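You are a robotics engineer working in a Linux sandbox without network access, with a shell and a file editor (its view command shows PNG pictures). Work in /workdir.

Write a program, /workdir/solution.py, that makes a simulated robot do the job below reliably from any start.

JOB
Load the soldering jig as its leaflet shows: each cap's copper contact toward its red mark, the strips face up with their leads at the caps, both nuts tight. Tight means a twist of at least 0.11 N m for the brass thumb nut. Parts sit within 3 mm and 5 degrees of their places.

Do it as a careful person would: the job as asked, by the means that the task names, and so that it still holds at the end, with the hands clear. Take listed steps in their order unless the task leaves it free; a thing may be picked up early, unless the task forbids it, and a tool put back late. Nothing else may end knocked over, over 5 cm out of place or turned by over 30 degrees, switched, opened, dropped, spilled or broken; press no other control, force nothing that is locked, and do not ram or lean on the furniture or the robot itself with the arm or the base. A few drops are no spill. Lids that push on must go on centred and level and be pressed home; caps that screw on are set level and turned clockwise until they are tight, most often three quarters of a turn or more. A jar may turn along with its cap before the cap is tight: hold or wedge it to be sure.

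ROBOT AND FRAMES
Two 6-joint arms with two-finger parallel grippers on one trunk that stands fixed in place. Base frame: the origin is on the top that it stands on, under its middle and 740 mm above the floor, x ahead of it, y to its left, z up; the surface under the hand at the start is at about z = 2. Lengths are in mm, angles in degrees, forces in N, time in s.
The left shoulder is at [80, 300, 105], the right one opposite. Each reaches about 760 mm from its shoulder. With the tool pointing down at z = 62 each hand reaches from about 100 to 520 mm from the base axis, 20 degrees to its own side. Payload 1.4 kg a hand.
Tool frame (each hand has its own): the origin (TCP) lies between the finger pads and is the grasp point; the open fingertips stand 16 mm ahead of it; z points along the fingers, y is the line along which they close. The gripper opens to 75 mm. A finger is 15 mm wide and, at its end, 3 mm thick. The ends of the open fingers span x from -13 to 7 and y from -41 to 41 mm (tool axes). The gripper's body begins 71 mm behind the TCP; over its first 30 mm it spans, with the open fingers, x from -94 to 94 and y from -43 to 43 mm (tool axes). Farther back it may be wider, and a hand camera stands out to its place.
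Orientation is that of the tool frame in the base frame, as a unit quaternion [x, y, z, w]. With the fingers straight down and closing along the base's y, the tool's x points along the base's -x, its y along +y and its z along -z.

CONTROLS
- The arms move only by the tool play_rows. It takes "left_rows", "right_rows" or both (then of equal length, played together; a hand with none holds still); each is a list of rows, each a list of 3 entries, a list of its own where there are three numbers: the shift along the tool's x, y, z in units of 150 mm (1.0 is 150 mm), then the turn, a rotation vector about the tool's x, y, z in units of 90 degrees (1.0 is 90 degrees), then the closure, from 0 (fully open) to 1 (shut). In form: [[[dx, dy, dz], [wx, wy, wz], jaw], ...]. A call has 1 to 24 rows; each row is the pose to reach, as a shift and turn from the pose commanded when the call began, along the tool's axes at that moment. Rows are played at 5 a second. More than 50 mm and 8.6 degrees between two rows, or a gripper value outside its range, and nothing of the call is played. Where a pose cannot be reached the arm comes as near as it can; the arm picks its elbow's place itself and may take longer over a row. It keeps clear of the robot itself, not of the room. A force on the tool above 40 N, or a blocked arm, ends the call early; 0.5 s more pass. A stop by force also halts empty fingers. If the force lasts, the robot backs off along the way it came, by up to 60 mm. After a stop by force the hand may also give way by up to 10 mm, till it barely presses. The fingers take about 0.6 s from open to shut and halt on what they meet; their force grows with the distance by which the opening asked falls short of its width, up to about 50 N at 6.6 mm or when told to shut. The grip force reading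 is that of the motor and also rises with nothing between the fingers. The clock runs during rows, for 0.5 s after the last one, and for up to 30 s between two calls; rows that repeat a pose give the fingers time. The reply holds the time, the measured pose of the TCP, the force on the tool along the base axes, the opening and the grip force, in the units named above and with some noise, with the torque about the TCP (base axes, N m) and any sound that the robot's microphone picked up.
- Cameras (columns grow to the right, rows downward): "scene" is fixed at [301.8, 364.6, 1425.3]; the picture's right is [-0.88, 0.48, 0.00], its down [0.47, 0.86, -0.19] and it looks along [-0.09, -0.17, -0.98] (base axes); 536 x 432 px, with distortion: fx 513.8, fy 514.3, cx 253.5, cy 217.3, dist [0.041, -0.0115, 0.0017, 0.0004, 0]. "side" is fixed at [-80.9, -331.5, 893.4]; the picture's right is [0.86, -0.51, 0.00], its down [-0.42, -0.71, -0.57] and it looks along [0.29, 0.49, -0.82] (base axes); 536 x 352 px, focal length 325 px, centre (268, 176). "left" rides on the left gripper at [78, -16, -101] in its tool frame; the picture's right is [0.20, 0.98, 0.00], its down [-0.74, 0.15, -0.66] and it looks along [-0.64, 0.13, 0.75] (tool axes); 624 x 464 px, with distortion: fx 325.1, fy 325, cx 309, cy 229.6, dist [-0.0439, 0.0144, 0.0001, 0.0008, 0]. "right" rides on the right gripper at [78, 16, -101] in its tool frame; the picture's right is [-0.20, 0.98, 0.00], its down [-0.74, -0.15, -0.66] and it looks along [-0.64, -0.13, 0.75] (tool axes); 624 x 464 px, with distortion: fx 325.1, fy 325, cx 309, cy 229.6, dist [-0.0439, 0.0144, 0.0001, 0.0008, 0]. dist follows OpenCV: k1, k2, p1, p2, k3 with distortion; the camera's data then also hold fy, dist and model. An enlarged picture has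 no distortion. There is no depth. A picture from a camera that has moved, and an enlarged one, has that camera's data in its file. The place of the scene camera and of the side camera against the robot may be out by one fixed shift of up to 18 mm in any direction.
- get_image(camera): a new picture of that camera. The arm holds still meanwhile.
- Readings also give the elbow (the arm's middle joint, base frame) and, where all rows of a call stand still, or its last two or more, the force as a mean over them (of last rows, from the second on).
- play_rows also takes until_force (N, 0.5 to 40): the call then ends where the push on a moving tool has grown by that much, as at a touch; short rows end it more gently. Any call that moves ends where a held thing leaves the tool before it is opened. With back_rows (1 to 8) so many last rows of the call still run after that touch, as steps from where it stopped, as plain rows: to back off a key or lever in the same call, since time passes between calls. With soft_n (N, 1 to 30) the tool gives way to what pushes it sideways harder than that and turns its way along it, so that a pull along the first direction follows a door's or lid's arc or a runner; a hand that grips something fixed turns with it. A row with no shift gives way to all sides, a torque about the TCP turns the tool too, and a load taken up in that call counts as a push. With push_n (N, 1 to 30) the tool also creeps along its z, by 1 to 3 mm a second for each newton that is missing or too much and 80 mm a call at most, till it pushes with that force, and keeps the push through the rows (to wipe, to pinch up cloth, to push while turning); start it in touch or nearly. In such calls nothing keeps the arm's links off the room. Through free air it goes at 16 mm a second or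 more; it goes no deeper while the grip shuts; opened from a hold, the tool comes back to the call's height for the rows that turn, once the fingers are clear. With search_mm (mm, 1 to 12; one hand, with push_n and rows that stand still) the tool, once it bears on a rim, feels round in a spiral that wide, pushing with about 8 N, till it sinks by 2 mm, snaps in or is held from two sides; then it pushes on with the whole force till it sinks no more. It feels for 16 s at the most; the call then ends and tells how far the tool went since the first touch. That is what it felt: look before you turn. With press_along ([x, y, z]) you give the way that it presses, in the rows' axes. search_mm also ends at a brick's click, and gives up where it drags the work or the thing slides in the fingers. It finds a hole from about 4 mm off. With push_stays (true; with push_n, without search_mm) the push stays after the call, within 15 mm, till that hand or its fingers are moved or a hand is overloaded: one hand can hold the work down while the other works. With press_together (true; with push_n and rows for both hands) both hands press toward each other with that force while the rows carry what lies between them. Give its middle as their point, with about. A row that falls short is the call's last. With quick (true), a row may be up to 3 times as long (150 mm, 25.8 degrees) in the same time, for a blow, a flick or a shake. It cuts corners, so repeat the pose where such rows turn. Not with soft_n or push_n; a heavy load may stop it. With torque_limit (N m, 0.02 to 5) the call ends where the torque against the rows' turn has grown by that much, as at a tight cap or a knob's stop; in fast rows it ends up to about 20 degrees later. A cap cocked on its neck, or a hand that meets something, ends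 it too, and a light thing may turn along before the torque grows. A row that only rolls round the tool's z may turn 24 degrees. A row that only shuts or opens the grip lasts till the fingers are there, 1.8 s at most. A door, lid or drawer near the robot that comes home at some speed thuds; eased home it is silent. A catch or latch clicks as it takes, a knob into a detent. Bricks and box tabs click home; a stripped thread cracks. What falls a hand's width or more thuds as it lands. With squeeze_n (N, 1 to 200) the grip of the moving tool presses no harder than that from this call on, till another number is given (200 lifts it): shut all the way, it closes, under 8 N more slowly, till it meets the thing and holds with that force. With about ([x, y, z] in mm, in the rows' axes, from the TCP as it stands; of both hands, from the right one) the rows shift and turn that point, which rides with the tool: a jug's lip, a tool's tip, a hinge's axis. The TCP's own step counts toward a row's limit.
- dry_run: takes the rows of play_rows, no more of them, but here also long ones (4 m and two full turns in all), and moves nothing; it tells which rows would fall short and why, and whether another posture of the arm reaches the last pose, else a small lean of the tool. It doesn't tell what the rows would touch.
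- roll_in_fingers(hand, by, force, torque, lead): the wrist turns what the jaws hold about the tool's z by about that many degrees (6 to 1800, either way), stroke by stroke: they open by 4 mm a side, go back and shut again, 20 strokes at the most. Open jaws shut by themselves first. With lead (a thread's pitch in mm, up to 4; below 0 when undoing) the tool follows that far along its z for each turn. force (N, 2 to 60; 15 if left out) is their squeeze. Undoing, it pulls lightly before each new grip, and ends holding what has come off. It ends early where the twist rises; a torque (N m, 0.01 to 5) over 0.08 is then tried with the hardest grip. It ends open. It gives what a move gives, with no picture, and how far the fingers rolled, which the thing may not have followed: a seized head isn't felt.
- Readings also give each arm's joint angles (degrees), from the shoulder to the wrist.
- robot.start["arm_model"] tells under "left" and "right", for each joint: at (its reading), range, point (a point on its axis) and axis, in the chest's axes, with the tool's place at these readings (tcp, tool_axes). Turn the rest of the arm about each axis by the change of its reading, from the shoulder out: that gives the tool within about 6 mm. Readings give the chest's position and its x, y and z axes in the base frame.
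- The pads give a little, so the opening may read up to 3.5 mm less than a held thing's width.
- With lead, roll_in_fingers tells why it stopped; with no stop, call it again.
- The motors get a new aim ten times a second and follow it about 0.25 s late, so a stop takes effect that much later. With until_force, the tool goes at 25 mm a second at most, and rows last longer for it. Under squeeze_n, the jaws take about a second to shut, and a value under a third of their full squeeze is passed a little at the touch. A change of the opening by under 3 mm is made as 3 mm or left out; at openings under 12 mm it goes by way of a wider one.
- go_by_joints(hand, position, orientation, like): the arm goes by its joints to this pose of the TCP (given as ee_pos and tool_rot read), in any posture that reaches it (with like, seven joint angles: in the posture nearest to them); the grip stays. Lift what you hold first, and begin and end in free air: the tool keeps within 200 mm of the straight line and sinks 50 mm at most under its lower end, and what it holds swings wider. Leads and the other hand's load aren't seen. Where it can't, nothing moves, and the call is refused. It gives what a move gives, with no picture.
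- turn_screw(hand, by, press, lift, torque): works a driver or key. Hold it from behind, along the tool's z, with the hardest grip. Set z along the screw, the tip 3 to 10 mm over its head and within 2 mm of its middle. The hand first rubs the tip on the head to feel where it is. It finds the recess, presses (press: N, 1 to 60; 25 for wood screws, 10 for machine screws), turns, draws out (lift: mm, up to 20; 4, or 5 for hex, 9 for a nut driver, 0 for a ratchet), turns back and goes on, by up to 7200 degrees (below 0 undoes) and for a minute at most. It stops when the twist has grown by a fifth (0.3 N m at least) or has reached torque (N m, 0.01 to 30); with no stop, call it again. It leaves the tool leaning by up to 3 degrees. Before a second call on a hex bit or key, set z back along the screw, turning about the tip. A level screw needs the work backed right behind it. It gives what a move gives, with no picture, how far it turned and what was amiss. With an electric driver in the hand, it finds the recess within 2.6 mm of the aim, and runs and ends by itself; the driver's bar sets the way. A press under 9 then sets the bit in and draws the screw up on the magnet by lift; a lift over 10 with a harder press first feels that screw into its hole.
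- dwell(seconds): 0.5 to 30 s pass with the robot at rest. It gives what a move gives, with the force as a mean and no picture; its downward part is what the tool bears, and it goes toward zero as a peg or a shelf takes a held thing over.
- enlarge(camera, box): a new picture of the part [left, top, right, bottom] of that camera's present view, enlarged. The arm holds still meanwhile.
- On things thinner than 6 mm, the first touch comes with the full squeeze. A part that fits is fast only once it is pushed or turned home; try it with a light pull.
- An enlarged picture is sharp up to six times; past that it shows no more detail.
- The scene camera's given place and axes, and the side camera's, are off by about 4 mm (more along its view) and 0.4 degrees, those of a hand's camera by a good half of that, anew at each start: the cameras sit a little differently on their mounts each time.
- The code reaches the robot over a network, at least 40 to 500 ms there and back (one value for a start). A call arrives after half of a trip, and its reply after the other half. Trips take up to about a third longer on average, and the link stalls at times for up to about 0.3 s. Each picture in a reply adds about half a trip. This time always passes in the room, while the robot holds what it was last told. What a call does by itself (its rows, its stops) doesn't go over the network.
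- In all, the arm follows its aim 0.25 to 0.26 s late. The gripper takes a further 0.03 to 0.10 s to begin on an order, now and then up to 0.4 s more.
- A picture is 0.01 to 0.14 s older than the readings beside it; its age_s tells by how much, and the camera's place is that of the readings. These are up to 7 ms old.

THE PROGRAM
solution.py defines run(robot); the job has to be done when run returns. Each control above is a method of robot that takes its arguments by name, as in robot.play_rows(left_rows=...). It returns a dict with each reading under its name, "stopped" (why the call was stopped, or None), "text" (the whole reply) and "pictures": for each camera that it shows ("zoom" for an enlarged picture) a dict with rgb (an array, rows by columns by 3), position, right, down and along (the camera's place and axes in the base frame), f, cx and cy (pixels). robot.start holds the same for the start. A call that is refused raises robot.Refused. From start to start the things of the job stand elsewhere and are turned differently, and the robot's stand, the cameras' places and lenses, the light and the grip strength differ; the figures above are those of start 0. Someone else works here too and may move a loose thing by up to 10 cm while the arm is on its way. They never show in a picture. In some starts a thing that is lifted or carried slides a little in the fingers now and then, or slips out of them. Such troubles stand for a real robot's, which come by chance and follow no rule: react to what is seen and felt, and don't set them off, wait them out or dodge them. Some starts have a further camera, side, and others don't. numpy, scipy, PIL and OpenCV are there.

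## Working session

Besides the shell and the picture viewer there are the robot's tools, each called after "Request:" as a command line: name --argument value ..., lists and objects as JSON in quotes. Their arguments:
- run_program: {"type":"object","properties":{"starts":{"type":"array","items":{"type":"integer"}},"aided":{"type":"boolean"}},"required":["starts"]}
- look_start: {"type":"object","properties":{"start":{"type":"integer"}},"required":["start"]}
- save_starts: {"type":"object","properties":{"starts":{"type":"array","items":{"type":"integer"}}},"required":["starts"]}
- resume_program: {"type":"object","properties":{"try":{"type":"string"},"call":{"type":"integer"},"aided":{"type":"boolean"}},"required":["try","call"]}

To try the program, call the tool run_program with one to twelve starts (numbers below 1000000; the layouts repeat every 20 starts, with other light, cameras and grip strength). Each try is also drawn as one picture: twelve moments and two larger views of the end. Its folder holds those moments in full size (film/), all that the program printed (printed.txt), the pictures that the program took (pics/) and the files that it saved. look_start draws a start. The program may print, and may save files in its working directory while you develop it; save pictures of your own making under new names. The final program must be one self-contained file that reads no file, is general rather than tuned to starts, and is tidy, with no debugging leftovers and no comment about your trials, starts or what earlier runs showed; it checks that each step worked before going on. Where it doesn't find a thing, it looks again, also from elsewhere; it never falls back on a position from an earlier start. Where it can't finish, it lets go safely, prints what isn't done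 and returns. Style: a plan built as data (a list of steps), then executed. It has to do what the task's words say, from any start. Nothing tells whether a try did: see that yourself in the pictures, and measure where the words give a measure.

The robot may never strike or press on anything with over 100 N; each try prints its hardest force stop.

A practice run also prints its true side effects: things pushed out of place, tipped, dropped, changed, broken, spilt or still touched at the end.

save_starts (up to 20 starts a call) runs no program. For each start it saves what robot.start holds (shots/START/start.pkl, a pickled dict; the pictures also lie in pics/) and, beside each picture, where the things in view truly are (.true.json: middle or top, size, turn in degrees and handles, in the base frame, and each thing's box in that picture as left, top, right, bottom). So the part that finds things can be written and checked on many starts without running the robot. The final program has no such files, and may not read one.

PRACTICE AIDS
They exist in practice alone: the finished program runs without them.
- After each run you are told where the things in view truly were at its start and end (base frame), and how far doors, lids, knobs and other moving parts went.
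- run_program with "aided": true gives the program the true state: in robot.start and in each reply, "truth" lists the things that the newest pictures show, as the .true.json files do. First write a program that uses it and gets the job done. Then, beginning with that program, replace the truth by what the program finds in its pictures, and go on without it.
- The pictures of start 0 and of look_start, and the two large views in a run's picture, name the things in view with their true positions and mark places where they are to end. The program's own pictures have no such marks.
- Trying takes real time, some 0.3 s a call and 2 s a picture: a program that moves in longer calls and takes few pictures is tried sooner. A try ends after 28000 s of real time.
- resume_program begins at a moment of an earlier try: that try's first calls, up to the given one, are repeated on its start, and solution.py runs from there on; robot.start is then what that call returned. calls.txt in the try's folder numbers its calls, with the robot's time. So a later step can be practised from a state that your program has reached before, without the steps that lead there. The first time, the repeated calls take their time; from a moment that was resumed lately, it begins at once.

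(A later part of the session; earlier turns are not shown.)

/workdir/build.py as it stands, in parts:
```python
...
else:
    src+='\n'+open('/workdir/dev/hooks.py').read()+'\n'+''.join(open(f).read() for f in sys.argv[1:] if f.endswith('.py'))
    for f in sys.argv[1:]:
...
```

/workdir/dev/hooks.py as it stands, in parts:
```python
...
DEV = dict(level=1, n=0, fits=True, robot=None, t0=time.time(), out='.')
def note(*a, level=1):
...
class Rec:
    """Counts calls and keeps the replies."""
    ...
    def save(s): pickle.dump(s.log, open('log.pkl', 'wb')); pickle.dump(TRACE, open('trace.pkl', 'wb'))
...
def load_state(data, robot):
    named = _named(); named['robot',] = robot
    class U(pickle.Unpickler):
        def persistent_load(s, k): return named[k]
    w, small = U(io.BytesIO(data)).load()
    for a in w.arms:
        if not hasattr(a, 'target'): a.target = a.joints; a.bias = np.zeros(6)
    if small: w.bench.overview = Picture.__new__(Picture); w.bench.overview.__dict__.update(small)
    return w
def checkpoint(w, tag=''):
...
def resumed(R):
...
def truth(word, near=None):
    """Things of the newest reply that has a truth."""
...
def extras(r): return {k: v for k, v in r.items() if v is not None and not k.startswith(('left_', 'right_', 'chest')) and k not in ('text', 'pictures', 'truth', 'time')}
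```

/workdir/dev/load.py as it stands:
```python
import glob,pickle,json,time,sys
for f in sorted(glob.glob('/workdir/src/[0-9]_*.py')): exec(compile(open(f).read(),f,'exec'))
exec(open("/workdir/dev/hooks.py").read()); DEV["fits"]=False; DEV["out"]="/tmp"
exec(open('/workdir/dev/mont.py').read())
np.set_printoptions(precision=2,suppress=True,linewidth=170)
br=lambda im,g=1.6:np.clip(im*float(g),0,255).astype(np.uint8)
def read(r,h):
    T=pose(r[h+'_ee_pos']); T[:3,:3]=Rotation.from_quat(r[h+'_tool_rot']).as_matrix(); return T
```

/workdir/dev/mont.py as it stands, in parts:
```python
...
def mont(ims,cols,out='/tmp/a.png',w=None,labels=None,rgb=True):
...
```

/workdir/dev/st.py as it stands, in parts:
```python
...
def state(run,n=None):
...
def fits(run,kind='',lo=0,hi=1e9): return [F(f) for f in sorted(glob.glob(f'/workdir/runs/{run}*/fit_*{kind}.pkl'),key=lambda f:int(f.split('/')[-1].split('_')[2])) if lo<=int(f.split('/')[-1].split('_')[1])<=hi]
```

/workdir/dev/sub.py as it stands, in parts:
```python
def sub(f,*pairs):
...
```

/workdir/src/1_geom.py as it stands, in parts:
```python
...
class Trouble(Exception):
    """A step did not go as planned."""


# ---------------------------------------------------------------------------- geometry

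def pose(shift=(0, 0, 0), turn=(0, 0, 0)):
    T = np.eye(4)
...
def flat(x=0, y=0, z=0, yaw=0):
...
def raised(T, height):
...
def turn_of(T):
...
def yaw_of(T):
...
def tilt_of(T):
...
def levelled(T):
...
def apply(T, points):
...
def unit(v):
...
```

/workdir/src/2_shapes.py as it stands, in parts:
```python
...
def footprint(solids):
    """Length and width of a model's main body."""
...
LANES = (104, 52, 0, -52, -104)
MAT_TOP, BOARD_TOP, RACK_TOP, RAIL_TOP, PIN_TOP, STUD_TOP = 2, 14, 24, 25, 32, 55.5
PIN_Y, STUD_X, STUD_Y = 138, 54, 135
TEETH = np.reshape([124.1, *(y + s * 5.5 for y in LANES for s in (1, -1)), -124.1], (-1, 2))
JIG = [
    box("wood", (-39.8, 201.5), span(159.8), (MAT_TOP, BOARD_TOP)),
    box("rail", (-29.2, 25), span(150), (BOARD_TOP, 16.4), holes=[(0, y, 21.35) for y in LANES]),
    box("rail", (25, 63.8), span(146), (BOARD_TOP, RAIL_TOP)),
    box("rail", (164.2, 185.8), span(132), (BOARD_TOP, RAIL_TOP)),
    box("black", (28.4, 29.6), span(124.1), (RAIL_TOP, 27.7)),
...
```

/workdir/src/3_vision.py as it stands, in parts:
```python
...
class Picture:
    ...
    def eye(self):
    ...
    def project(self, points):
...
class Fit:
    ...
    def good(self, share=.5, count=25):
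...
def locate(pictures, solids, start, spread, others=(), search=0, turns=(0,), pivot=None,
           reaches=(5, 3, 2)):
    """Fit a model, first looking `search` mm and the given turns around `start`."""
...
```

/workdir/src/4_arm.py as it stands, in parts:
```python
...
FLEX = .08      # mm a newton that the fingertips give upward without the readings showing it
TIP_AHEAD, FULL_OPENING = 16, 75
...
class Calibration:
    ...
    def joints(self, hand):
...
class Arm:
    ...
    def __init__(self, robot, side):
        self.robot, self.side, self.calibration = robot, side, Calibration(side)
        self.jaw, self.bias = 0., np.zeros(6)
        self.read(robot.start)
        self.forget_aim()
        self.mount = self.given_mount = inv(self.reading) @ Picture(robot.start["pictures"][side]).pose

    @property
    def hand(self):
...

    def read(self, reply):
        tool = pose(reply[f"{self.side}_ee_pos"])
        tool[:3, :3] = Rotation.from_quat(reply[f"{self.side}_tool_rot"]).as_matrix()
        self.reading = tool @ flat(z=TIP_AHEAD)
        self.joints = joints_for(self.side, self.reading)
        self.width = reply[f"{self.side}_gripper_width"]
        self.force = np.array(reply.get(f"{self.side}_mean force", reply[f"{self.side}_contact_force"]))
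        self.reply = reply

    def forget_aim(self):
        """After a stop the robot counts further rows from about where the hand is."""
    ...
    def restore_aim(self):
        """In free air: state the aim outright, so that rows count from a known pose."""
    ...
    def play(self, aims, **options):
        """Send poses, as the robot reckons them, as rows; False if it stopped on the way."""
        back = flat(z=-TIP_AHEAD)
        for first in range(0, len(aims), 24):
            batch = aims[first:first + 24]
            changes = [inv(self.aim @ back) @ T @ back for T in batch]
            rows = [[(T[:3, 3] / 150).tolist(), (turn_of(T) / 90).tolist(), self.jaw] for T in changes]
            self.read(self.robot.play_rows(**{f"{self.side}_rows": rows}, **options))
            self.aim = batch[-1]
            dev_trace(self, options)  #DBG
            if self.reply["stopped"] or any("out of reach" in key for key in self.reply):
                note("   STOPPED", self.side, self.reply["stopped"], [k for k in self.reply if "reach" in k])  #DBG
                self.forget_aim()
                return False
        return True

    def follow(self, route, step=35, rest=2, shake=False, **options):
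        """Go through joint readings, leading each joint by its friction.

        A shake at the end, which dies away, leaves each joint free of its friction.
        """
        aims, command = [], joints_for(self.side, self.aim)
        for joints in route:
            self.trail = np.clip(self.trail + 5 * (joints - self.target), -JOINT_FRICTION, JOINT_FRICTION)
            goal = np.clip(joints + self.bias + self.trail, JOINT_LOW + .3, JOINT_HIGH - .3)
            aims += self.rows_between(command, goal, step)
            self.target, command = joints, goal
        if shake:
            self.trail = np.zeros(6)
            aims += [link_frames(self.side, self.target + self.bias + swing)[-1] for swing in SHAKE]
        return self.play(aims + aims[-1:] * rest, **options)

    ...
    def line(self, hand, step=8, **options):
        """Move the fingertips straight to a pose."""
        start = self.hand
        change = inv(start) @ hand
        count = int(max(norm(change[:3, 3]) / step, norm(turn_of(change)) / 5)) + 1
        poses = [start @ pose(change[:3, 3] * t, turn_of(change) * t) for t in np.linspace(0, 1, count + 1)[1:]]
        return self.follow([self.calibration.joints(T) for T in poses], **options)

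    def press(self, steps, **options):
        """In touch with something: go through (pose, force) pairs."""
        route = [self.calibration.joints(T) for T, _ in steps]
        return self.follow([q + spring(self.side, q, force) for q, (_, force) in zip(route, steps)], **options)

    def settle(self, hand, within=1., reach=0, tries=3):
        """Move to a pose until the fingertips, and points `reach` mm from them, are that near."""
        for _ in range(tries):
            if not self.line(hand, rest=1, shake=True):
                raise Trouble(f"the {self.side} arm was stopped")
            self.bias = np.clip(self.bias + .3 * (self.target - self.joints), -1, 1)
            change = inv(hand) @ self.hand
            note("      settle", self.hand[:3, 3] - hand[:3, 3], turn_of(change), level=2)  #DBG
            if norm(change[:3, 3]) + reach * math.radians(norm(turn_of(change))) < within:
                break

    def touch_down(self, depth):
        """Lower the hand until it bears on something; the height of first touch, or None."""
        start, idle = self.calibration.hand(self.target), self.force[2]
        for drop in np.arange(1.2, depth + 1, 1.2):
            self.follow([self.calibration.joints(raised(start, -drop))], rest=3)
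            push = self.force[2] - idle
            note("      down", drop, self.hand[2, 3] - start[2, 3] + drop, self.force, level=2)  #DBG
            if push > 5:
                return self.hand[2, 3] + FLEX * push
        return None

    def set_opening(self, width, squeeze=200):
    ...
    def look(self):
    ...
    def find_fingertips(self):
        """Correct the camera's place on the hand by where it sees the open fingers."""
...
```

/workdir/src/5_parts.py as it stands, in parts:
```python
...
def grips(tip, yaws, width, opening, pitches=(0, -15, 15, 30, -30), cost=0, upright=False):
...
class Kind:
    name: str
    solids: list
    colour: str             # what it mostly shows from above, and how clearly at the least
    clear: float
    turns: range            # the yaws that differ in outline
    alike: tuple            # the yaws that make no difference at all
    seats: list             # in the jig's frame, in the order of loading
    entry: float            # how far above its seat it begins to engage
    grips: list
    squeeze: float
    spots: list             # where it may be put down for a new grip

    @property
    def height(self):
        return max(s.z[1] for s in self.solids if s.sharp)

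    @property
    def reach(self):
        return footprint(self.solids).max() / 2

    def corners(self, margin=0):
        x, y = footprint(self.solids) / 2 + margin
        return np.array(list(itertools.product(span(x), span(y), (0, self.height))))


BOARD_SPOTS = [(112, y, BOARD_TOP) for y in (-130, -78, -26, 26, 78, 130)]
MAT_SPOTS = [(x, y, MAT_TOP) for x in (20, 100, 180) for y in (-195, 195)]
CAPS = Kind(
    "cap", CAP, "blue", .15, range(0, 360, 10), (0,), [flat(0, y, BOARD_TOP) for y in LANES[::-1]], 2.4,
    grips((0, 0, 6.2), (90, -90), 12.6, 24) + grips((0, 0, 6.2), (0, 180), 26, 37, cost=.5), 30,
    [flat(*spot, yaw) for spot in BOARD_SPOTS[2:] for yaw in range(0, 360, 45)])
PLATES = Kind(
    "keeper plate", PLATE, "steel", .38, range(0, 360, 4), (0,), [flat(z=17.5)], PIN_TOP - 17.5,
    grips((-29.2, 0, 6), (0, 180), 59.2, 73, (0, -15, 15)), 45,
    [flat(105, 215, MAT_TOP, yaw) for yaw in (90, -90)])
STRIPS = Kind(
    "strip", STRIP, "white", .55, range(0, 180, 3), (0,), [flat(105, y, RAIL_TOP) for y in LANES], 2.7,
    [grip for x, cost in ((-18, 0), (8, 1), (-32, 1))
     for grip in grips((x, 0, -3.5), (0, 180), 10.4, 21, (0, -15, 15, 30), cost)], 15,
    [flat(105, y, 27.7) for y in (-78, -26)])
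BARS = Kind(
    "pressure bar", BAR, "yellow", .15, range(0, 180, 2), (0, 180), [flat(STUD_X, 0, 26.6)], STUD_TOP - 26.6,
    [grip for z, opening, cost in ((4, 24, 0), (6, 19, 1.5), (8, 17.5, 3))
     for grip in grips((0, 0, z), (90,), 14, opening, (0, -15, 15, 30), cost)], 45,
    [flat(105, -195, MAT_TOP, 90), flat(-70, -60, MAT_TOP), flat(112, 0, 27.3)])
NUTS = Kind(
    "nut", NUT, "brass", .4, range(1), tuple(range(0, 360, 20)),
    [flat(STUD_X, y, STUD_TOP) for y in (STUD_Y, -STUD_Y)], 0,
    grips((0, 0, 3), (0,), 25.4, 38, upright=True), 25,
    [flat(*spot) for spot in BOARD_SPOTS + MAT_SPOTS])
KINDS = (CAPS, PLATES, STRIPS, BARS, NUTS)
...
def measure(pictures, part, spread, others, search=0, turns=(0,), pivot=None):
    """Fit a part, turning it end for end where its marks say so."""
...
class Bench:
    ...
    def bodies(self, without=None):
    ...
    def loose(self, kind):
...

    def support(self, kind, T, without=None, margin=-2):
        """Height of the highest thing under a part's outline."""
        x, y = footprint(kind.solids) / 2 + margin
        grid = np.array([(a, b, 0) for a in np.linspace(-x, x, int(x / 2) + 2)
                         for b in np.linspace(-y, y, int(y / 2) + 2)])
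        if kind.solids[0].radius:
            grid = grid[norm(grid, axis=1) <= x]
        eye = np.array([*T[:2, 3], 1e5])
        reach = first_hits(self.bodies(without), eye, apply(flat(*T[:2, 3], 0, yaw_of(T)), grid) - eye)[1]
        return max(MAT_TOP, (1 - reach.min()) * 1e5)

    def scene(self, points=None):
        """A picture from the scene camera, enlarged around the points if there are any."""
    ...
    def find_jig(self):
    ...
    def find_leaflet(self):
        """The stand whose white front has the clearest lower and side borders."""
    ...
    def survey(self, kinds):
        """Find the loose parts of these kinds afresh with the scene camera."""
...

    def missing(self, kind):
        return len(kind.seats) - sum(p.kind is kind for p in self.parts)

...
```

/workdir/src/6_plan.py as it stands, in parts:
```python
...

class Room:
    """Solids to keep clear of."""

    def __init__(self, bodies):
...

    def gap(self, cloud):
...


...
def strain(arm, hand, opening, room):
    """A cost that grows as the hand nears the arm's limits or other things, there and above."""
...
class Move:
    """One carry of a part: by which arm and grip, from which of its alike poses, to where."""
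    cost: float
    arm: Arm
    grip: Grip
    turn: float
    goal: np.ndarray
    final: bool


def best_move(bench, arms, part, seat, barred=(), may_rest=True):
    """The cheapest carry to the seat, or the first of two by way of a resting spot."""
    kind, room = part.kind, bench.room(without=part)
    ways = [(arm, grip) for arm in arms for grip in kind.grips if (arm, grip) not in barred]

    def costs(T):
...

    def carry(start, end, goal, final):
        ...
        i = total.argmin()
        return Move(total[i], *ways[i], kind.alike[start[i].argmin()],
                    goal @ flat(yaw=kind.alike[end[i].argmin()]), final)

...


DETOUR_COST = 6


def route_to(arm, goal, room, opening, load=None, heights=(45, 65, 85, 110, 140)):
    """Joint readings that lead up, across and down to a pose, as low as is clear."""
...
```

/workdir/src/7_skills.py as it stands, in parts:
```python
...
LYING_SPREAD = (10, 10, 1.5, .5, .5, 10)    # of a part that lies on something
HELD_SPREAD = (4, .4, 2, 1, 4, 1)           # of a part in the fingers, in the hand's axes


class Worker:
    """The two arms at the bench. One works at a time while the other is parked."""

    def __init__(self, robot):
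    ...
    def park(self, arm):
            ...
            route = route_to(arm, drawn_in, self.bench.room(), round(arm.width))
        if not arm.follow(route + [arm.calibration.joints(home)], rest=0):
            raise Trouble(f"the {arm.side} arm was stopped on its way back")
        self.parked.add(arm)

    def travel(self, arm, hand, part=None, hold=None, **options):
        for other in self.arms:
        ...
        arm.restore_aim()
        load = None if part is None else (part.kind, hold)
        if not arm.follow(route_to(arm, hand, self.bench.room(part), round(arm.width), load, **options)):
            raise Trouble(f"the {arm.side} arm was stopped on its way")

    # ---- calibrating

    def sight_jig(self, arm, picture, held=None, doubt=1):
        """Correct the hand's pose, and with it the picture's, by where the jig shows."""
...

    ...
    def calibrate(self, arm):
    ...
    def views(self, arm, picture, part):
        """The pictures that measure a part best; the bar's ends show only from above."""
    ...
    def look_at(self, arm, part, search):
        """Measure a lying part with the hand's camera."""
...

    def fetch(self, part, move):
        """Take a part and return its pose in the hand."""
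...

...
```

View /workdir/runs/025_start0/film.png

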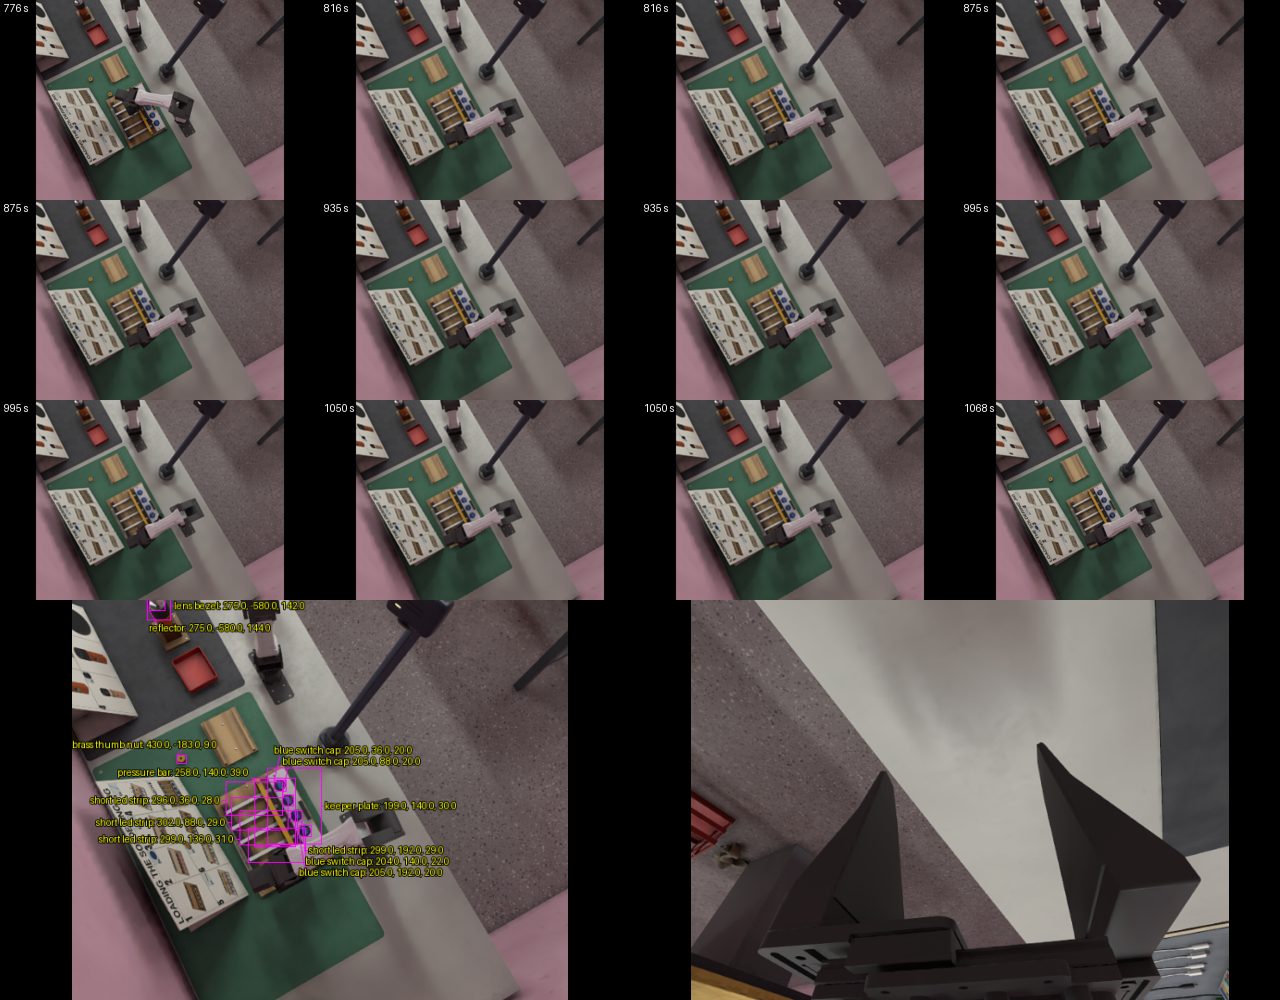

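```bash
cd /workdir; cat > /tmp/v.py <<'EOF'
exec(open('dev/st.py').read())
w=state('024'); J=w.bench.jig
ims=[]
for run in ('023','024'):
    f=fits(run,'NUT')[2]; p=f.pics[0]
    im=cv2.resize(p.rgb,None,fx=3,fy=3,interpolation=cv2.INTER_CUBIC)
    for z,r,c in ((55.5,2,(255,0,0)),(58,2,(0,255,0)),(44,3,(0,0,255))):
        a=np.linspace(0,6.3,24); P=apply(J,np.c_[STUD_X+r*np.cos(a),STUD_Y+r*np.sin(a),a*0+z])
        for uv in p.project(P): cv2.circle(im,tuple(((uv+.5)*3-.5).round().astype(int)),1,c,-1)
    u,v=(p.project(apply(J,(STUD_X,STUD_Y,50)))*3).astype(int)
    ims.append(im[v-170:v+170,u-170:u+170])
for f in fits('016','PLATE')[-4:-2]:
    p=f.pics[0]; im=cv2.resize(p.rgb,None,fx=6,fy=6,interpolation=cv2.INTER_CUBIC)
    for z,r,c in ((32,1.5,(255,0,0)),(16.4,2.5,(0,0,255))):
        a=np.linspace(0,6.3,24); P=apply(J,np.c_[r*np.cos(a),PIN_Y+r*np.sin(a),a*0+z])
        for uv in p.project(P): cv2.circle(im,tuple(((uv+.5)*6-.5).round().astype(int)),1,c,-1)
    u,v=(p.project(apply(J,(0,PIN_Y,28)))*6).astype(int); im=cv2.copyMakeBorder(im,170,170,170,170,0)
    ims.append(im[v:v+340,u:u+340])
mont(ims,4,w=340)
EOF
OPENBLAS_NUM_THREADS=1 python3 /tmp/v.py
```

```text
(no output)
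```

View /tmp/a.png

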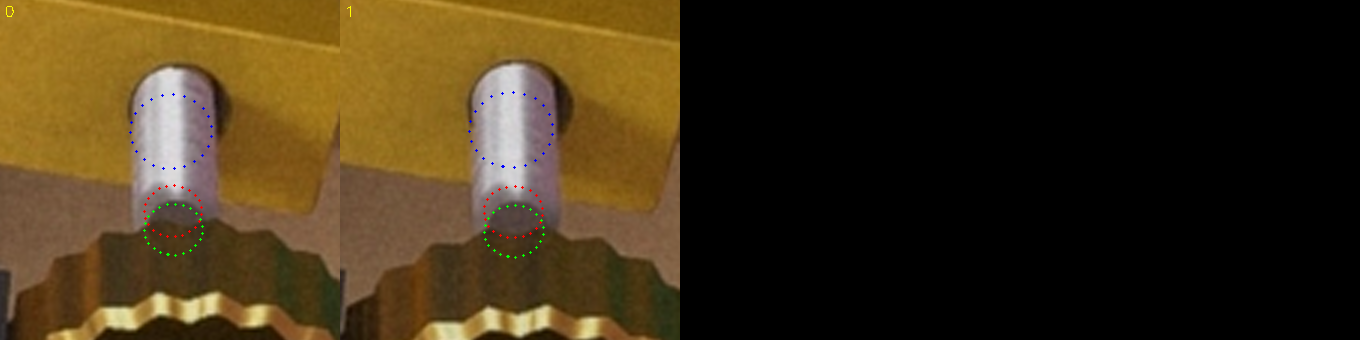

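```bash
cd /workdir; cp -r src src_old1; cat > /tmp/e.py <<'EOF'
exec(open('dev/sub.py').read())
sub('2_shapes.py','''MAT_TOP, BOARD_TOP, RACK_TOP, RAIL_TOP, PIN_TOP, STUD_TOP = 2, 14, 24, 25, 32, 55.5
''','''MAT_TOP, BOARD_TOP, RACK_TOP, RAIL_TOP, PIN_TOP, STUD_TOP = 2, 14, 24, 25, 33, 57.7
BAR_TOP, THREAD_TOP, THREAD_LEAD = 40.6, 46.2, 1.
''')
sub('4_arm.py','''"""Send poses, as the robot reckons them, as rows; False if it stopped on the way."""''','''"""Send poses, as the robot reckons them, as rows."""''',
'''                self.forget_aim()
                return False
        return True
''','''                self.forget_aim()
                raise Stopped(f"the {self.side} arm stopped: {self.reply['stopped'] or 'out of reach'}")
''',"        return self.play(aims + aims[-1:] * rest, **options)","        self.play(aims + aims[-1:] * rest, **options)",
"        return self.follow([self.calibration.joints(T) for T in poses], **options)","        self.follow([self.calibration.joints(T) for T in poses], **options)",
"        return self.follow([q + spring","        self.follow([q + spring",
'''            if not self.line(hand, rest=1, shake=True):
                raise Trouble(f"the {self.side} arm was stopped")
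''','''            self.line(hand, rest=1, shake=True)
''','''    def touch_down(self, depth):
        """Lower the hand until it bears on something; the height of first touch, or None."""
        start, idle = self.calibration.hand(self.target), self.force[2]
        for drop in np.arange(1.2, depth + 1, 1.2):
            self.follow([self.calibration.joints(raised(start, -drop))], rest=3)
            push = self.force[2] - idle
            note("      down", drop, self.hand[2, 3] - start[2, 3] + drop, self.force, level=2)  #DBG
            if push > 5:
                return self.hand[2, 3] + FLEX * push
        return None
''','''    def touch_down(self, depth, step=1.2):
        """Lower the hand until it bears on something; its pose at first touch, or None."""
        start, self.idle = self.calibration.hand(self.target), self.force[2]
        for drop in np.arange(step, depth + step, step):
            self.follow([self.calibration.joints(raised(start, -drop))], rest=3)
            note("      down", drop, self.hand[2, 3] - start[2, 3] + drop, self.force, level=2)  #DBG
            if self.force[2] - self.idle > 5:
                return self.unloaded_hand
        return None
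''','''    def read(self, reply):''','''    @property
    def unloaded_hand(self):
        """Where the fingertips are while they bear on something, the arm's give allowed for."""
        return raised(self.hand, FLEX * max(0, self.force[2] - self.idle))

    def read(self, reply):''',"self.jaw, self.bias = 0., np.zeros(6)","self.jaw, self.idle, self.bias = 0., 0., np.zeros(6)")
sub('1_geom.py','''    """A step did not go as planned."""
''','''    """A step did not go as planned."""


class Stopped(Trouble):
    """The robot ended a move early."""
''')
sub('5_parts.py','''    spots: list             # where it may be put down for a new grip
''','''    spots: list             # where it may be put down for a new grip
    play: tuple             # how far from its seat it may be seen, along x and y
    tip: float = 0          # how far it is tipped to enter a recess; 0 if it goes onto pins
''','''    [flat(*spot, yaw) for spot in BOARD_SPOTS[2:] for yaw in range(0, 360, 45)])''','''    [flat(*spot, yaw) for spot in BOARD_SPOTS[2:] for yaw in range(0, 360, 45)], (1, 1), 8)''',
'''for yaw in (90, -90)])''','''for yaw in (90, -90)], (1.8, 1.8))''',
'''for y in LANES], 2.7,''','''for y in LANES], 2,''','''(0, -15, 15, 30), cost)], 15,
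    [flat(105, y, 27.7) for y in (-78, -26)])''','''(0, -15, 15, 30), cost)], 22,
    [flat(105, y, 27.7) for y in (-78, -26)], (1.7, .9), 14)''','''flat(112, 0, 27.3)])''','''flat(112, 0, 27.3)], (1.4, 1.4))''',
'''    [flat(STUD_X, y, STUD_TOP) for y in (STUD_Y, -STUD_Y)], 0,''','''    [flat(STUD_X, y, THREAD_TOP) for y in (STUD_Y, -STUD_Y)], STUD_TOP - THREAD_TOP,''',
'''BOARD_SPOTS + MAT_SPOTS])''','''BOARD_SPOTS + MAT_SPOTS], (1.5, 1.5))''',
'''    def missing(self, kind):''','''    def inspect(self, kind):
        """Look at the seats from above; a part that is not in its seat counts as loose again."""
        for part in self.seated(kind):
            seat = self.jig @ kind.seats[part.seat]
            picture = self.scene(apply(seat, kind.corners(60)))
            jig = locate([picture], JIG, self.jig, (.5, .5, .01, .01, .01, .1), self.bodies()[1:])
            picture.pose = self.jig @ inv(jig.pose) @ picture.pose
            fit = measure([picture], part, (4, 4, .3, .3, .3, 4), self.bodies(part), 5)
            off = inv(part.pose) @ fit.pose
            note("  inspected", kind.name, part.seat, (inv(self.jig) @ jig.pose)[:2, 3], off[:3, 3], yaw_of(off), fit.share)  #DBG
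            if not fit.good(.45):
                self.parts.remove(part)
            elif (abs(off[:2, 3]) > kind.play).any() or abs(yaw_of(off)) > 3.5 and kind is not NUTS:
                part.pose, part.seat = levelled(fit.pose), None

    def missing(self, kind):''','''    def support(self''','''    def seated(self, kind):
        return [p for p in self.parts if p.kind is kind and p.seat is not None]

    def support(self''')
sub('6_plan.py','''    """One carry of a part: by which arm and grip, from which of its alike poses, to where."""
    cost: float
    arm: Arm
    grip: Grip
    turn: float
    goal: np.ndarray
    final: bool
''','''    """One carry of a part: by which arm and grip, from which of its alike poses, to where."""
    cost: float
    part: Part
    arm: Arm
    grip: Grip
    turn: float
    goal: np.ndarray
    final: bool
    hold: np.ndarray = None     # the part's pose in the hand, while it is held

    def hand_at(self, T):
        return T @ inv(self.hold)
''','Move(total[i], *ways[i]','Move(total[i], part, *ways[i]','''DETOUR_COST = 6


''','','''class Room:''','''DETOUR_COST = 6     # of putting a part down for a new grip


class Room:''','if (arm, grip) not in barred]','if (part, arm, grip) not in barred]')
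EOF
python3 /tmp/e.py
python3 - <<'EOF'
s=open('/workdir/src/7_skills.py').read()
a=s.index('    def fetch(self')
s=s[:a]+'''    def fetch(self, move):
        """Take a part and lift it."""
        arm, grip, part, kind = move.arm, move.grip, move.part, move.part.kind
        clear = kind.height - grip.hand[2, 3]
        part.pose = part.pose @ flat(yaw=move.turn)
        arm.set_opening(FULL_OPENING)
        self.travel(arm, raised(part.pose @ grip.hand, clear + 25))
        for search, height in ((20, clear + 5), (4, 0)):
            seen = self.look_at(arm, part, search)
            part.pose = flat(*seen[:3, 3], yaw_of(part.pose if kind is NUTS else seen))
            if height:
                arm.line(raised(part.pose @ grip.hand, height))
        grasp = part.pose @ grip.hand
        arm.set_opening(grip.opening)
        arm.settle(raised(grasp, clear + 3.5), 1.5)
        arm.line(grasp, step=4)
        note("    at grasp", (inv(grasp) @ arm.hand)[:3, 3], turn_of(inv(grasp) @ arm.hand), arm.force)  #DBG
        if arm.hand[2, 3] > grasp[2, 3] + 3:
            raise Trouble(f"the fingers met something beside the {kind.name}")
        arm.set_opening(0, kind.squeeze)
        note("    gripped", arm.width, arm.reply[f"{arm.side}_finger_force"], (inv(grasp) @ arm.hand)[:3, 3], turn_of(inv(grasp) @ arm.hand))  #DBG
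        if abs(arm.width - grip.width + 1) > 3:
            raise Trouble(f"the fingers missed the {kind.name}")
        move.hold = inv(arm.hand) @ part.pose
        move.hold[1, 3] = inv(grip.hand)[1, 3]
        arm.line(raised(arm.hand, 15), step=5)

    # ---- placing

    def look_held(self, move):
        """Measure the hand against the jig, and the part in the hand."""
        arm, part = move.arm, move.part
        picture = arm.look()
        part.pose = arm.hand @ move.hold
        self.sight_jig(arm, picture)
        hand = arm.hand
        part.pose = hand @ move.hold
        fit = measure(self.views(arm, picture, part), part, HELD_SPREAD, self.bench.bodies(part), 4, pivot=hand)
        note("    held", (inv(hand) @ fit.pose @ inv(move.hold))[:3, 3], turn_of(inv(hand) @ fit.pose @ inv(move.hold)), fit.share, fit.matched)  #DBG
        if not fit.good(.35):
            raise Trouble(f"the {part.kind.name} is not in the fingers as it was taken")
        part.pose, move.hold = fit.pose, inv(hand) @ fit.pose

    def line_up(self, move, place):
        """Bring the held part to a pose in free air, by sight."""
        move.arm.line(move.hand_at(raised(place, 1.5)))
        self.look_held(move)
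        move.arm.settle(move.hand_at(place), 1.2, move.part.kind.reach / 2)

    def feel_rim(self, move, place):
        """Touch the part down at a known height, which settles how far it is from the camera."""
        arm = move.arm
        self.line_up(move, raised(place, 3))
        hand = arm.touch_down(8)
        if hand is None:
            raise Trouble("the jig was not felt where it was seen")
        seen = hand @ move.hold
        ray = (seen - hand @ arm.mount)[:3, 3]
        felt = pose(ray * (place - seen)[2, 3] / ray[2]) @ seen
        note("    rim", (seen - place)[:3, 3], turn_of(inv(place) @ seen), arm.force)  #DBG
        move.hold = inv(hand) @ (levelled(felt) if move.part.kind is STRIPS else felt)

    def enter_recess(self, move, goal):
        """Set the part in tipped, slide its low edge to the wall and lay it level."""
        arm, kind, room = move.arm, move.part.kind, self.bench.room(move.part)
        across = unit(move.hand_at(goal)[:3, 1] * (1, 1, 0))

        def tipped(lead, angle, back=0, above=0):
            rise = footprint(kind.solids)[1] / 2 * math.sin(math.radians(angle)) + .3
            return pose(goal[:3, 3] - back * lead + (0, 0, rise + above),
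                        angle * np.cross(UP, lead)) @ flat(yaw=yaw_of(goal))

        lead, angle = min(
            itertools.product((across, -across), (kind.tip, kind.tip * .6)),
            key=lambda way: min(99, strain(arm, move.hand_at(tipped(*way)), round(arm.width), room)) - way[1] / 2)
        along = np.cross(UP, lead)
        self.feel_rim(move, pose(kind.entry * UP - 3.5 * lead) @ goal)
        arm.settle(move.hand_at(tipped(lead, angle, 1.8, 4)), 1.2, kind.reach / 2)
        steps = [(tipped(lead, angle, 1.8, above), 0 * UP) for above in (2.7, 1.3, 0)]
        if kind is STRIPS:
            steps += [(tipped(lead, angle, 1.8), push * along - 2 * UP) for push in SWAY]
        steps += [(tipped(lead, angle), push * lead - 1.5 * UP) for push in (0, 1, 2, 3, 3)]
        steps += [(tipped(lead, angle * t), 3 * lead - 2 * UP) for t in np.linspace(1, 0, 7)]
        steps += [(goal, push * way - 2.5 * UP) for way in (along, lead) for push in SWAY]
        arm.press([(move.hand_at(T), force) for T, force in steps + [(goal, -4 * UP)]], rest=3)
        off = inv(goal) @ arm.unloaded_hand @ move.hold
        note("    entered", lead, angle, off[:3, 3], turn_of(off), arm.force, dev_truth(kind, goal))  #DBG
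        return off[2, 3] < kind.entry / 2

    def enter_pins(self, move, goal):
        """Lower the part over its pins or studs, swaying it if it lands on top of them."""
        arm, kind = move.arm, move.part.kind
        self.line_up(move, raised(goal, kind.entry + 3))
        hand = arm.touch_down(10, 1.5)
        if hand is not None:
            note("    blocked", (inv(goal) @ hand @ move.hold)[:3, 3], arm.force, dev_truth(kind, goal))  #DBG
            arm.press([(hand, push * way - 2.5 * UP) for way in np.eye(3)[:2] for push in SWAY])
            if arm.touch_down(5, 1.5) is not None:
                return False
        self.look_held(move)
        off = inv(goal) @ move.part.pose
        note("    engaged", off[:3, 3], turn_of(off), arm.force, dev_truth(kind, goal))  #DBG
        if off[2, 3] > kind.entry - 3.5 or tilt_of(off) > 1.3 + 40 / kind.reach:
            return False
        arm.line(raised(arm.hand, min(0, 3 - off[2, 3])), step=3)
        hand = arm.touch_down(7)
        note("    landed", None if hand is None else (inv(goal) @ hand @ move.hold)[:3, 3], arm.force, dev_truth(kind, goal))  #DBG
        return hand is None or (hand @ move.hold - goal)[2, 3] < 3

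    def seat(self, move):
        arm, kind = move.arm, move.part.kind
        self.travel(arm, move.hand_at(raised(move.goal, kind.entry + 14)), move)
        for nudge in NUDGES:
            if (self.enter_recess if kind.tip else self.enter_pins)(move, flat(*nudge) @ move.goal):
                return self.let_go(move, move.goal)
            arm.line(raised(arm.hand, move.goal[2, 3] + kind.entry + 6 - (arm.hand @ move.hold)[2, 3]), step=3)
        raise Trouble(f"the {kind.name} did not go into its place")

    def set_down(self, move, place):
        self.travel(move.arm, move.hand_at(raised(place, 14)), move)
        move.arm.settle(move.hand_at(raised(place, 5)), 2)
        move.arm.touch_down(12, 1.5)
        self.let_go(move, place)

    def let_go(self, move, place):
        arm = move.arm
        move.part.pose, move.hold = place, None
        arm.set_opening(move.grip.opening)
        arm.line(raised(arm.hand, move.part.kind.height - move.grip.hand[2, 3] + 12), step=6)

    def back_out(self, move, origin):
        """After a mishap: put back what is still held, and lift the hand clear."""
        arm = move.arm
        try:
            if move.hold is not None and arm.width > move.grip.width - 4:
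                arm.line(raised(arm.hand, 15), step=5)
                return self.set_down(move, origin)
        except Trouble:
            arm.touch_down(60, 3)
        arm.set_opening(max(move.grip.opening, min(arm.width + 8, FULL_OPENING)))
        arm.line(raised(arm.hand, 30), step=6)

    # ---- screwing

    def nut_pose(self, nut, yaw):
        return flat(*nut.pose[:3, 3], yaw) @ NUTS.grips[0].hand

    def reach_nut(self, nut):
        """Put the open fingers of the better placed arm around a nut on its stud."""
        room, opening = self.bench.room(nut), NUTS.grips[0].opening
        costs = np.array([[min(9, strain(arm, self.nut_pose(nut, yaw), opening, room)) for yaw in NUTS.alike]
                          for arm in self.arms])
        best, turn = np.unravel_index((costs + costs.mean(1, keepdims=True)).argmin(), costs.shape)
        arm, yaw = self.arms[best], NUTS.alike[turn]
        arm.set_opening(opening)
        self.travel(arm, raised(self.nut_pose(nut, yaw), 22))
        self.sight_jig(arm, arm.look())
        arm.settle(raised(self.nut_pose(nut, yaw), 14), 1.5)
        arm.line(self.nut_pose(nut, yaw), step=4)
        return arm, yaw

    def roll_nut(self, arm, yaw, nut, angle):
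        """Turn the nut on; whether its twist has risen."""
        reply = self.robot.roll_in_fingers(hand=arm.side, by=angle, force=20, torque=NUT_TWIST, lead=THREAD_LEAD)
        arm.read(reply)
        arm.forget_aim()
        arm.jaw = 1 - NUTS.grips[0].opening / FULL_OPENING
        sunk = min(THREAD_LEAD * reply["fingers rolled"] / 360, nut.pose[2, 3] - BAR_TOP)
        nut.pose = raised(nut.pose, -sunk)
        note("    rolled", extras(reply), (arm.hand - self.nut_pose(nut, yaw))[:3, 3], nut.pose[2, 3], dev_truth(NUTS, nut.pose))  #DBG
        arm.restore_aim()
        arm.settle(self.nut_pose(nut, yaw), 2)
        return "twist" in (reply["stopped"] or "")

    def nut_holds(self, arm, yaw, nut):
        """Try the nut with the hardest grip; whether it withstands the twist."""
        arm.set_opening(0)
        idle = arm.torque[2]
        try:
            arm.follow([arm.calibration.joints(self.nut_pose(nut, yaw - a)) for a in np.arange(1, 18, .8)],
                       torque_limit=NUT_TWIST)
            holds = False
        except Stopped:
            holds = arm.width > 20 and "torque" in (arm.reply["stopped"] or "")
        note("    tried", holds, arm.reply["stopped"], arm.width, arm.torque[2] - idle, yaw_of(inv(arm.hand) @ self.nut_pose(nut, yaw)), dev_truth(NUTS, nut.pose))  #DBG
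        arm.set_opening(NUTS.grips[0].opening)
        return holds
'''
s=s.replace('''        if not arm.follow(route + [arm.calibration.joints(home)], rest=0):
            raise Trouble(f"the {arm.side} arm was stopped on its way back")
''','''        arm.follow(route + [arm.calibration.joints(home)], rest=0)
''').replace('''hand, part=None, hold=None, **options):''','''hand, move=None, **options):''').replace('''        load = None if part is None else (part.kind, hold)
        if not arm.follow(route_to(arm, hand, self.bench.room(part), round(arm.width), load, **options)):
            raise Trouble(f"the {arm.side} arm was stopped on its way")
''','''        load = move and (move.part.kind, move.hold)
        arm.follow(route_to(arm, hand, self.bench.room(move and move.part), round(arm.width), load, **options))
''').replace('''in the hand's axes
''','''in the hand's axes
UP = np.array([0., 0, 1])
SWAY = (1, 2, 2, 0, -2, -2, -1, 0)          # newtons to either side
NUDGES = ((0, 0), (0, 0), (.9, 0), (-.9, 0), (0, .9), (0, -.9))     # for each try at a seat
NUT_TWIST = .2                              # N m; 0.11 counts as tight
''').replace('def sight_jig(self, arm, picture, held=None, doubt=1)','def sight_jig(self, arm, picture, doubt=1)')
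open('/workdir/src/7_skills.py','w').write(s)
s=open('/workdir/src/4_arm.py').read().replace('''        self.reply = reply
''','''        self.torque = np.array(reply[f"{self.side}_wrist_torque"])
        self.reply = reply
''')
open('/workdir/src/4_arm.py','w').write(s)
EOF
cat > src/8_run.py <<'EOF'


# ------------------------------------------------------------------------------- steps

def get_ready(worker):
    """Find the jig and the parts, and calibrate both arms."""
    bench = worker.bench
    for arm in worker.arms:
        worker.park(arm)
        arm.find_fingertips()
    bench.find_jig()
    bench.find_leaflet()
    bench.survey(KINDS)
    for arm in worker.arms[::-1]:
        worker.calibrate(arm)


def choose_move(worker, kind, seat, barred):
    for may_rest in (False, True):
        move = min((best_move(worker.bench, worker.arms, part, seat, barred, may_rest)
                    for part in worker.bench.loose(kind)), key=lambda move: move.cost)
        if move.cost <= DETOUR_COST:
            break
    if move.cost == np.inf:
        raise Trouble(f"no {kind.name} can be brought to its place")
    return move


def load(worker, kind):
    """Fill every seat of a kind and see that it is filled."""
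    bench, barred, failed = worker.bench, set(), set()
    for _ in range(8 + 3 * len(kind.seats)):
        free = sorted(set(range(len(kind.seats))) - {part.seat for part in bench.seated(kind)})
        if not free:
            worker.park_all()
            bench.inspect(kind)
            if len(bench.seated(kind)) == len(kind.seats):
                return
            continue
        if not bench.loose(kind):
            worker.park_all()
            bench.survey([kind])
            if not bench.loose(kind):
                raise Trouble(f"a {kind.name} was not found")
        move = choose_move(worker, kind, free[0], barred)
        note("move", kind.name, free[0], move.arm.side, move.cost, move.part.pose[:3, 3], move.grip.width, move.grip.hand[2, 0], move.final)  #DBG
        origin = move.part.pose
        try:
            worker.fetch(move)
            if move.final:
                worker.seat(move)
                move.part.seat = free[0]
            else:
                worker.set_down(move, move.goal)
        except Trouble as trouble:
            print(f"{kind.name}: {trouble}; trying again")
            note("TROUBLE", kind.name, trouble, level=0)  #DBG
            worker.back_out(move, origin)
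            worker.park_all()
            bench.survey([kind])
        checkpoint(worker, kind.name)  #DBG
    raise Trouble("too many tries failed")


def screw(worker, seat, turns=None):
    """Run a nut down by so many turns, or else until it is tight."""
    nut = next(part for part in worker.bench.seated(NUTS) if part.seat == seat)
    arm, yaw = worker.reach_nut(nut)
    if turns:
        for _ in range(3):
            if worker.roll_nut(arm, yaw, nut, 120 * turns):
                break
    else:
        risen = nut.pose[2, 3] < BAR_TOP + .1
        for _ in range(10):
            if risen and worker.nut_holds(arm, yaw, nut):
                break
            risen = worker.roll_nut(arm, yaw, nut, 540)
        else:
            raise Trouble("the nut does not get tight")
        nut.pose[2, 3] = BAR_TOP
    arm.line(raised(arm.hand, 22), step=6)


PLAN = [
    ("find the parts and calibrate", get_ready),
    ("set the caps in their pockets", load, CAPS),
    ("lay the keeper plate on its pins", load, PLATES),
    ("lay the strips in their slots", load, STRIPS),
    ("lay the pressure bar on its studs", load, BARS),
    ("put the nuts on the studs", load, NUTS),
    ("run the left nut down nearly to the bar", screw, 0, 4.8),
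    ("tighten the right nut", screw, 1),
    ("tighten the left nut", screw, 0),
    ("check the right nut", screw, 1),
    ("draw the hands back", Worker.park_all),
]


def run(robot):
    worker = Worker(robot)
    for done, (name, step, *arguments) in enumerate(PLAN):
        try:
            step(worker, *arguments)
        except (Trouble, robot.Refused) as trouble:
            print(f"Stopped: {trouble}. Not done:", "; ".join(entry[0] for entry in PLAN[done:]))
            return
        print("Done:", name)
EOF
python3 - <<'EOF'
exec(open('/workdir/dev/sub.py').read())
sub('7_skills.py','''    def travel(self''','''    def park_all(self):
        for arm in self.arms:
            self.park(arm)

    def travel(self''')
s=open('/workdir/dev/hooks.py').read()
s+='''
def dev_truth(kind, T):
    if 'aided' not in DEV: return ''
    return truth(kind.name.split()[-1], T[:3, 3] - DEV['aided'])
'''
s=s.replace("a.bias = np.zeros(6)\n","a.bias = np.zeros(6)\n        a.idle = 0.\n")
open('/workdir/dev/hooks.py','w').write(s)
EOF
cat > dev/full.py <<'EOF'
def run(robot):
    R = Rec(robot, False); DEV['level'] = 2
    try:
        w = resumed(R) or Worker(R)
        for i, (name, step, *arguments) in enumerate(PLAN):
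            if i < getattr(w, 'step', int(w.bench.jig is not None)): continue
            w.step = i; note('#', name)
            if 'truth' in robot.start and i: DEV['aided'] = w.bench.jig[:3, 3] - (50 * round((w.bench.jig[0, 3] - 205.5) / 50) + 205.5, 10 * round(w.bench.jig[1, 3] / 10), 0)
            step(w, *arguments)
            w.step = i + 1; checkpoint(w, name)
        note('ALL DONE', level=0)
    except Exception: note(traceback.format_exc(), level=0)
    finally: R.save()
EOF
python3 build.py dev/full.py
```

```text
1703 lines
```

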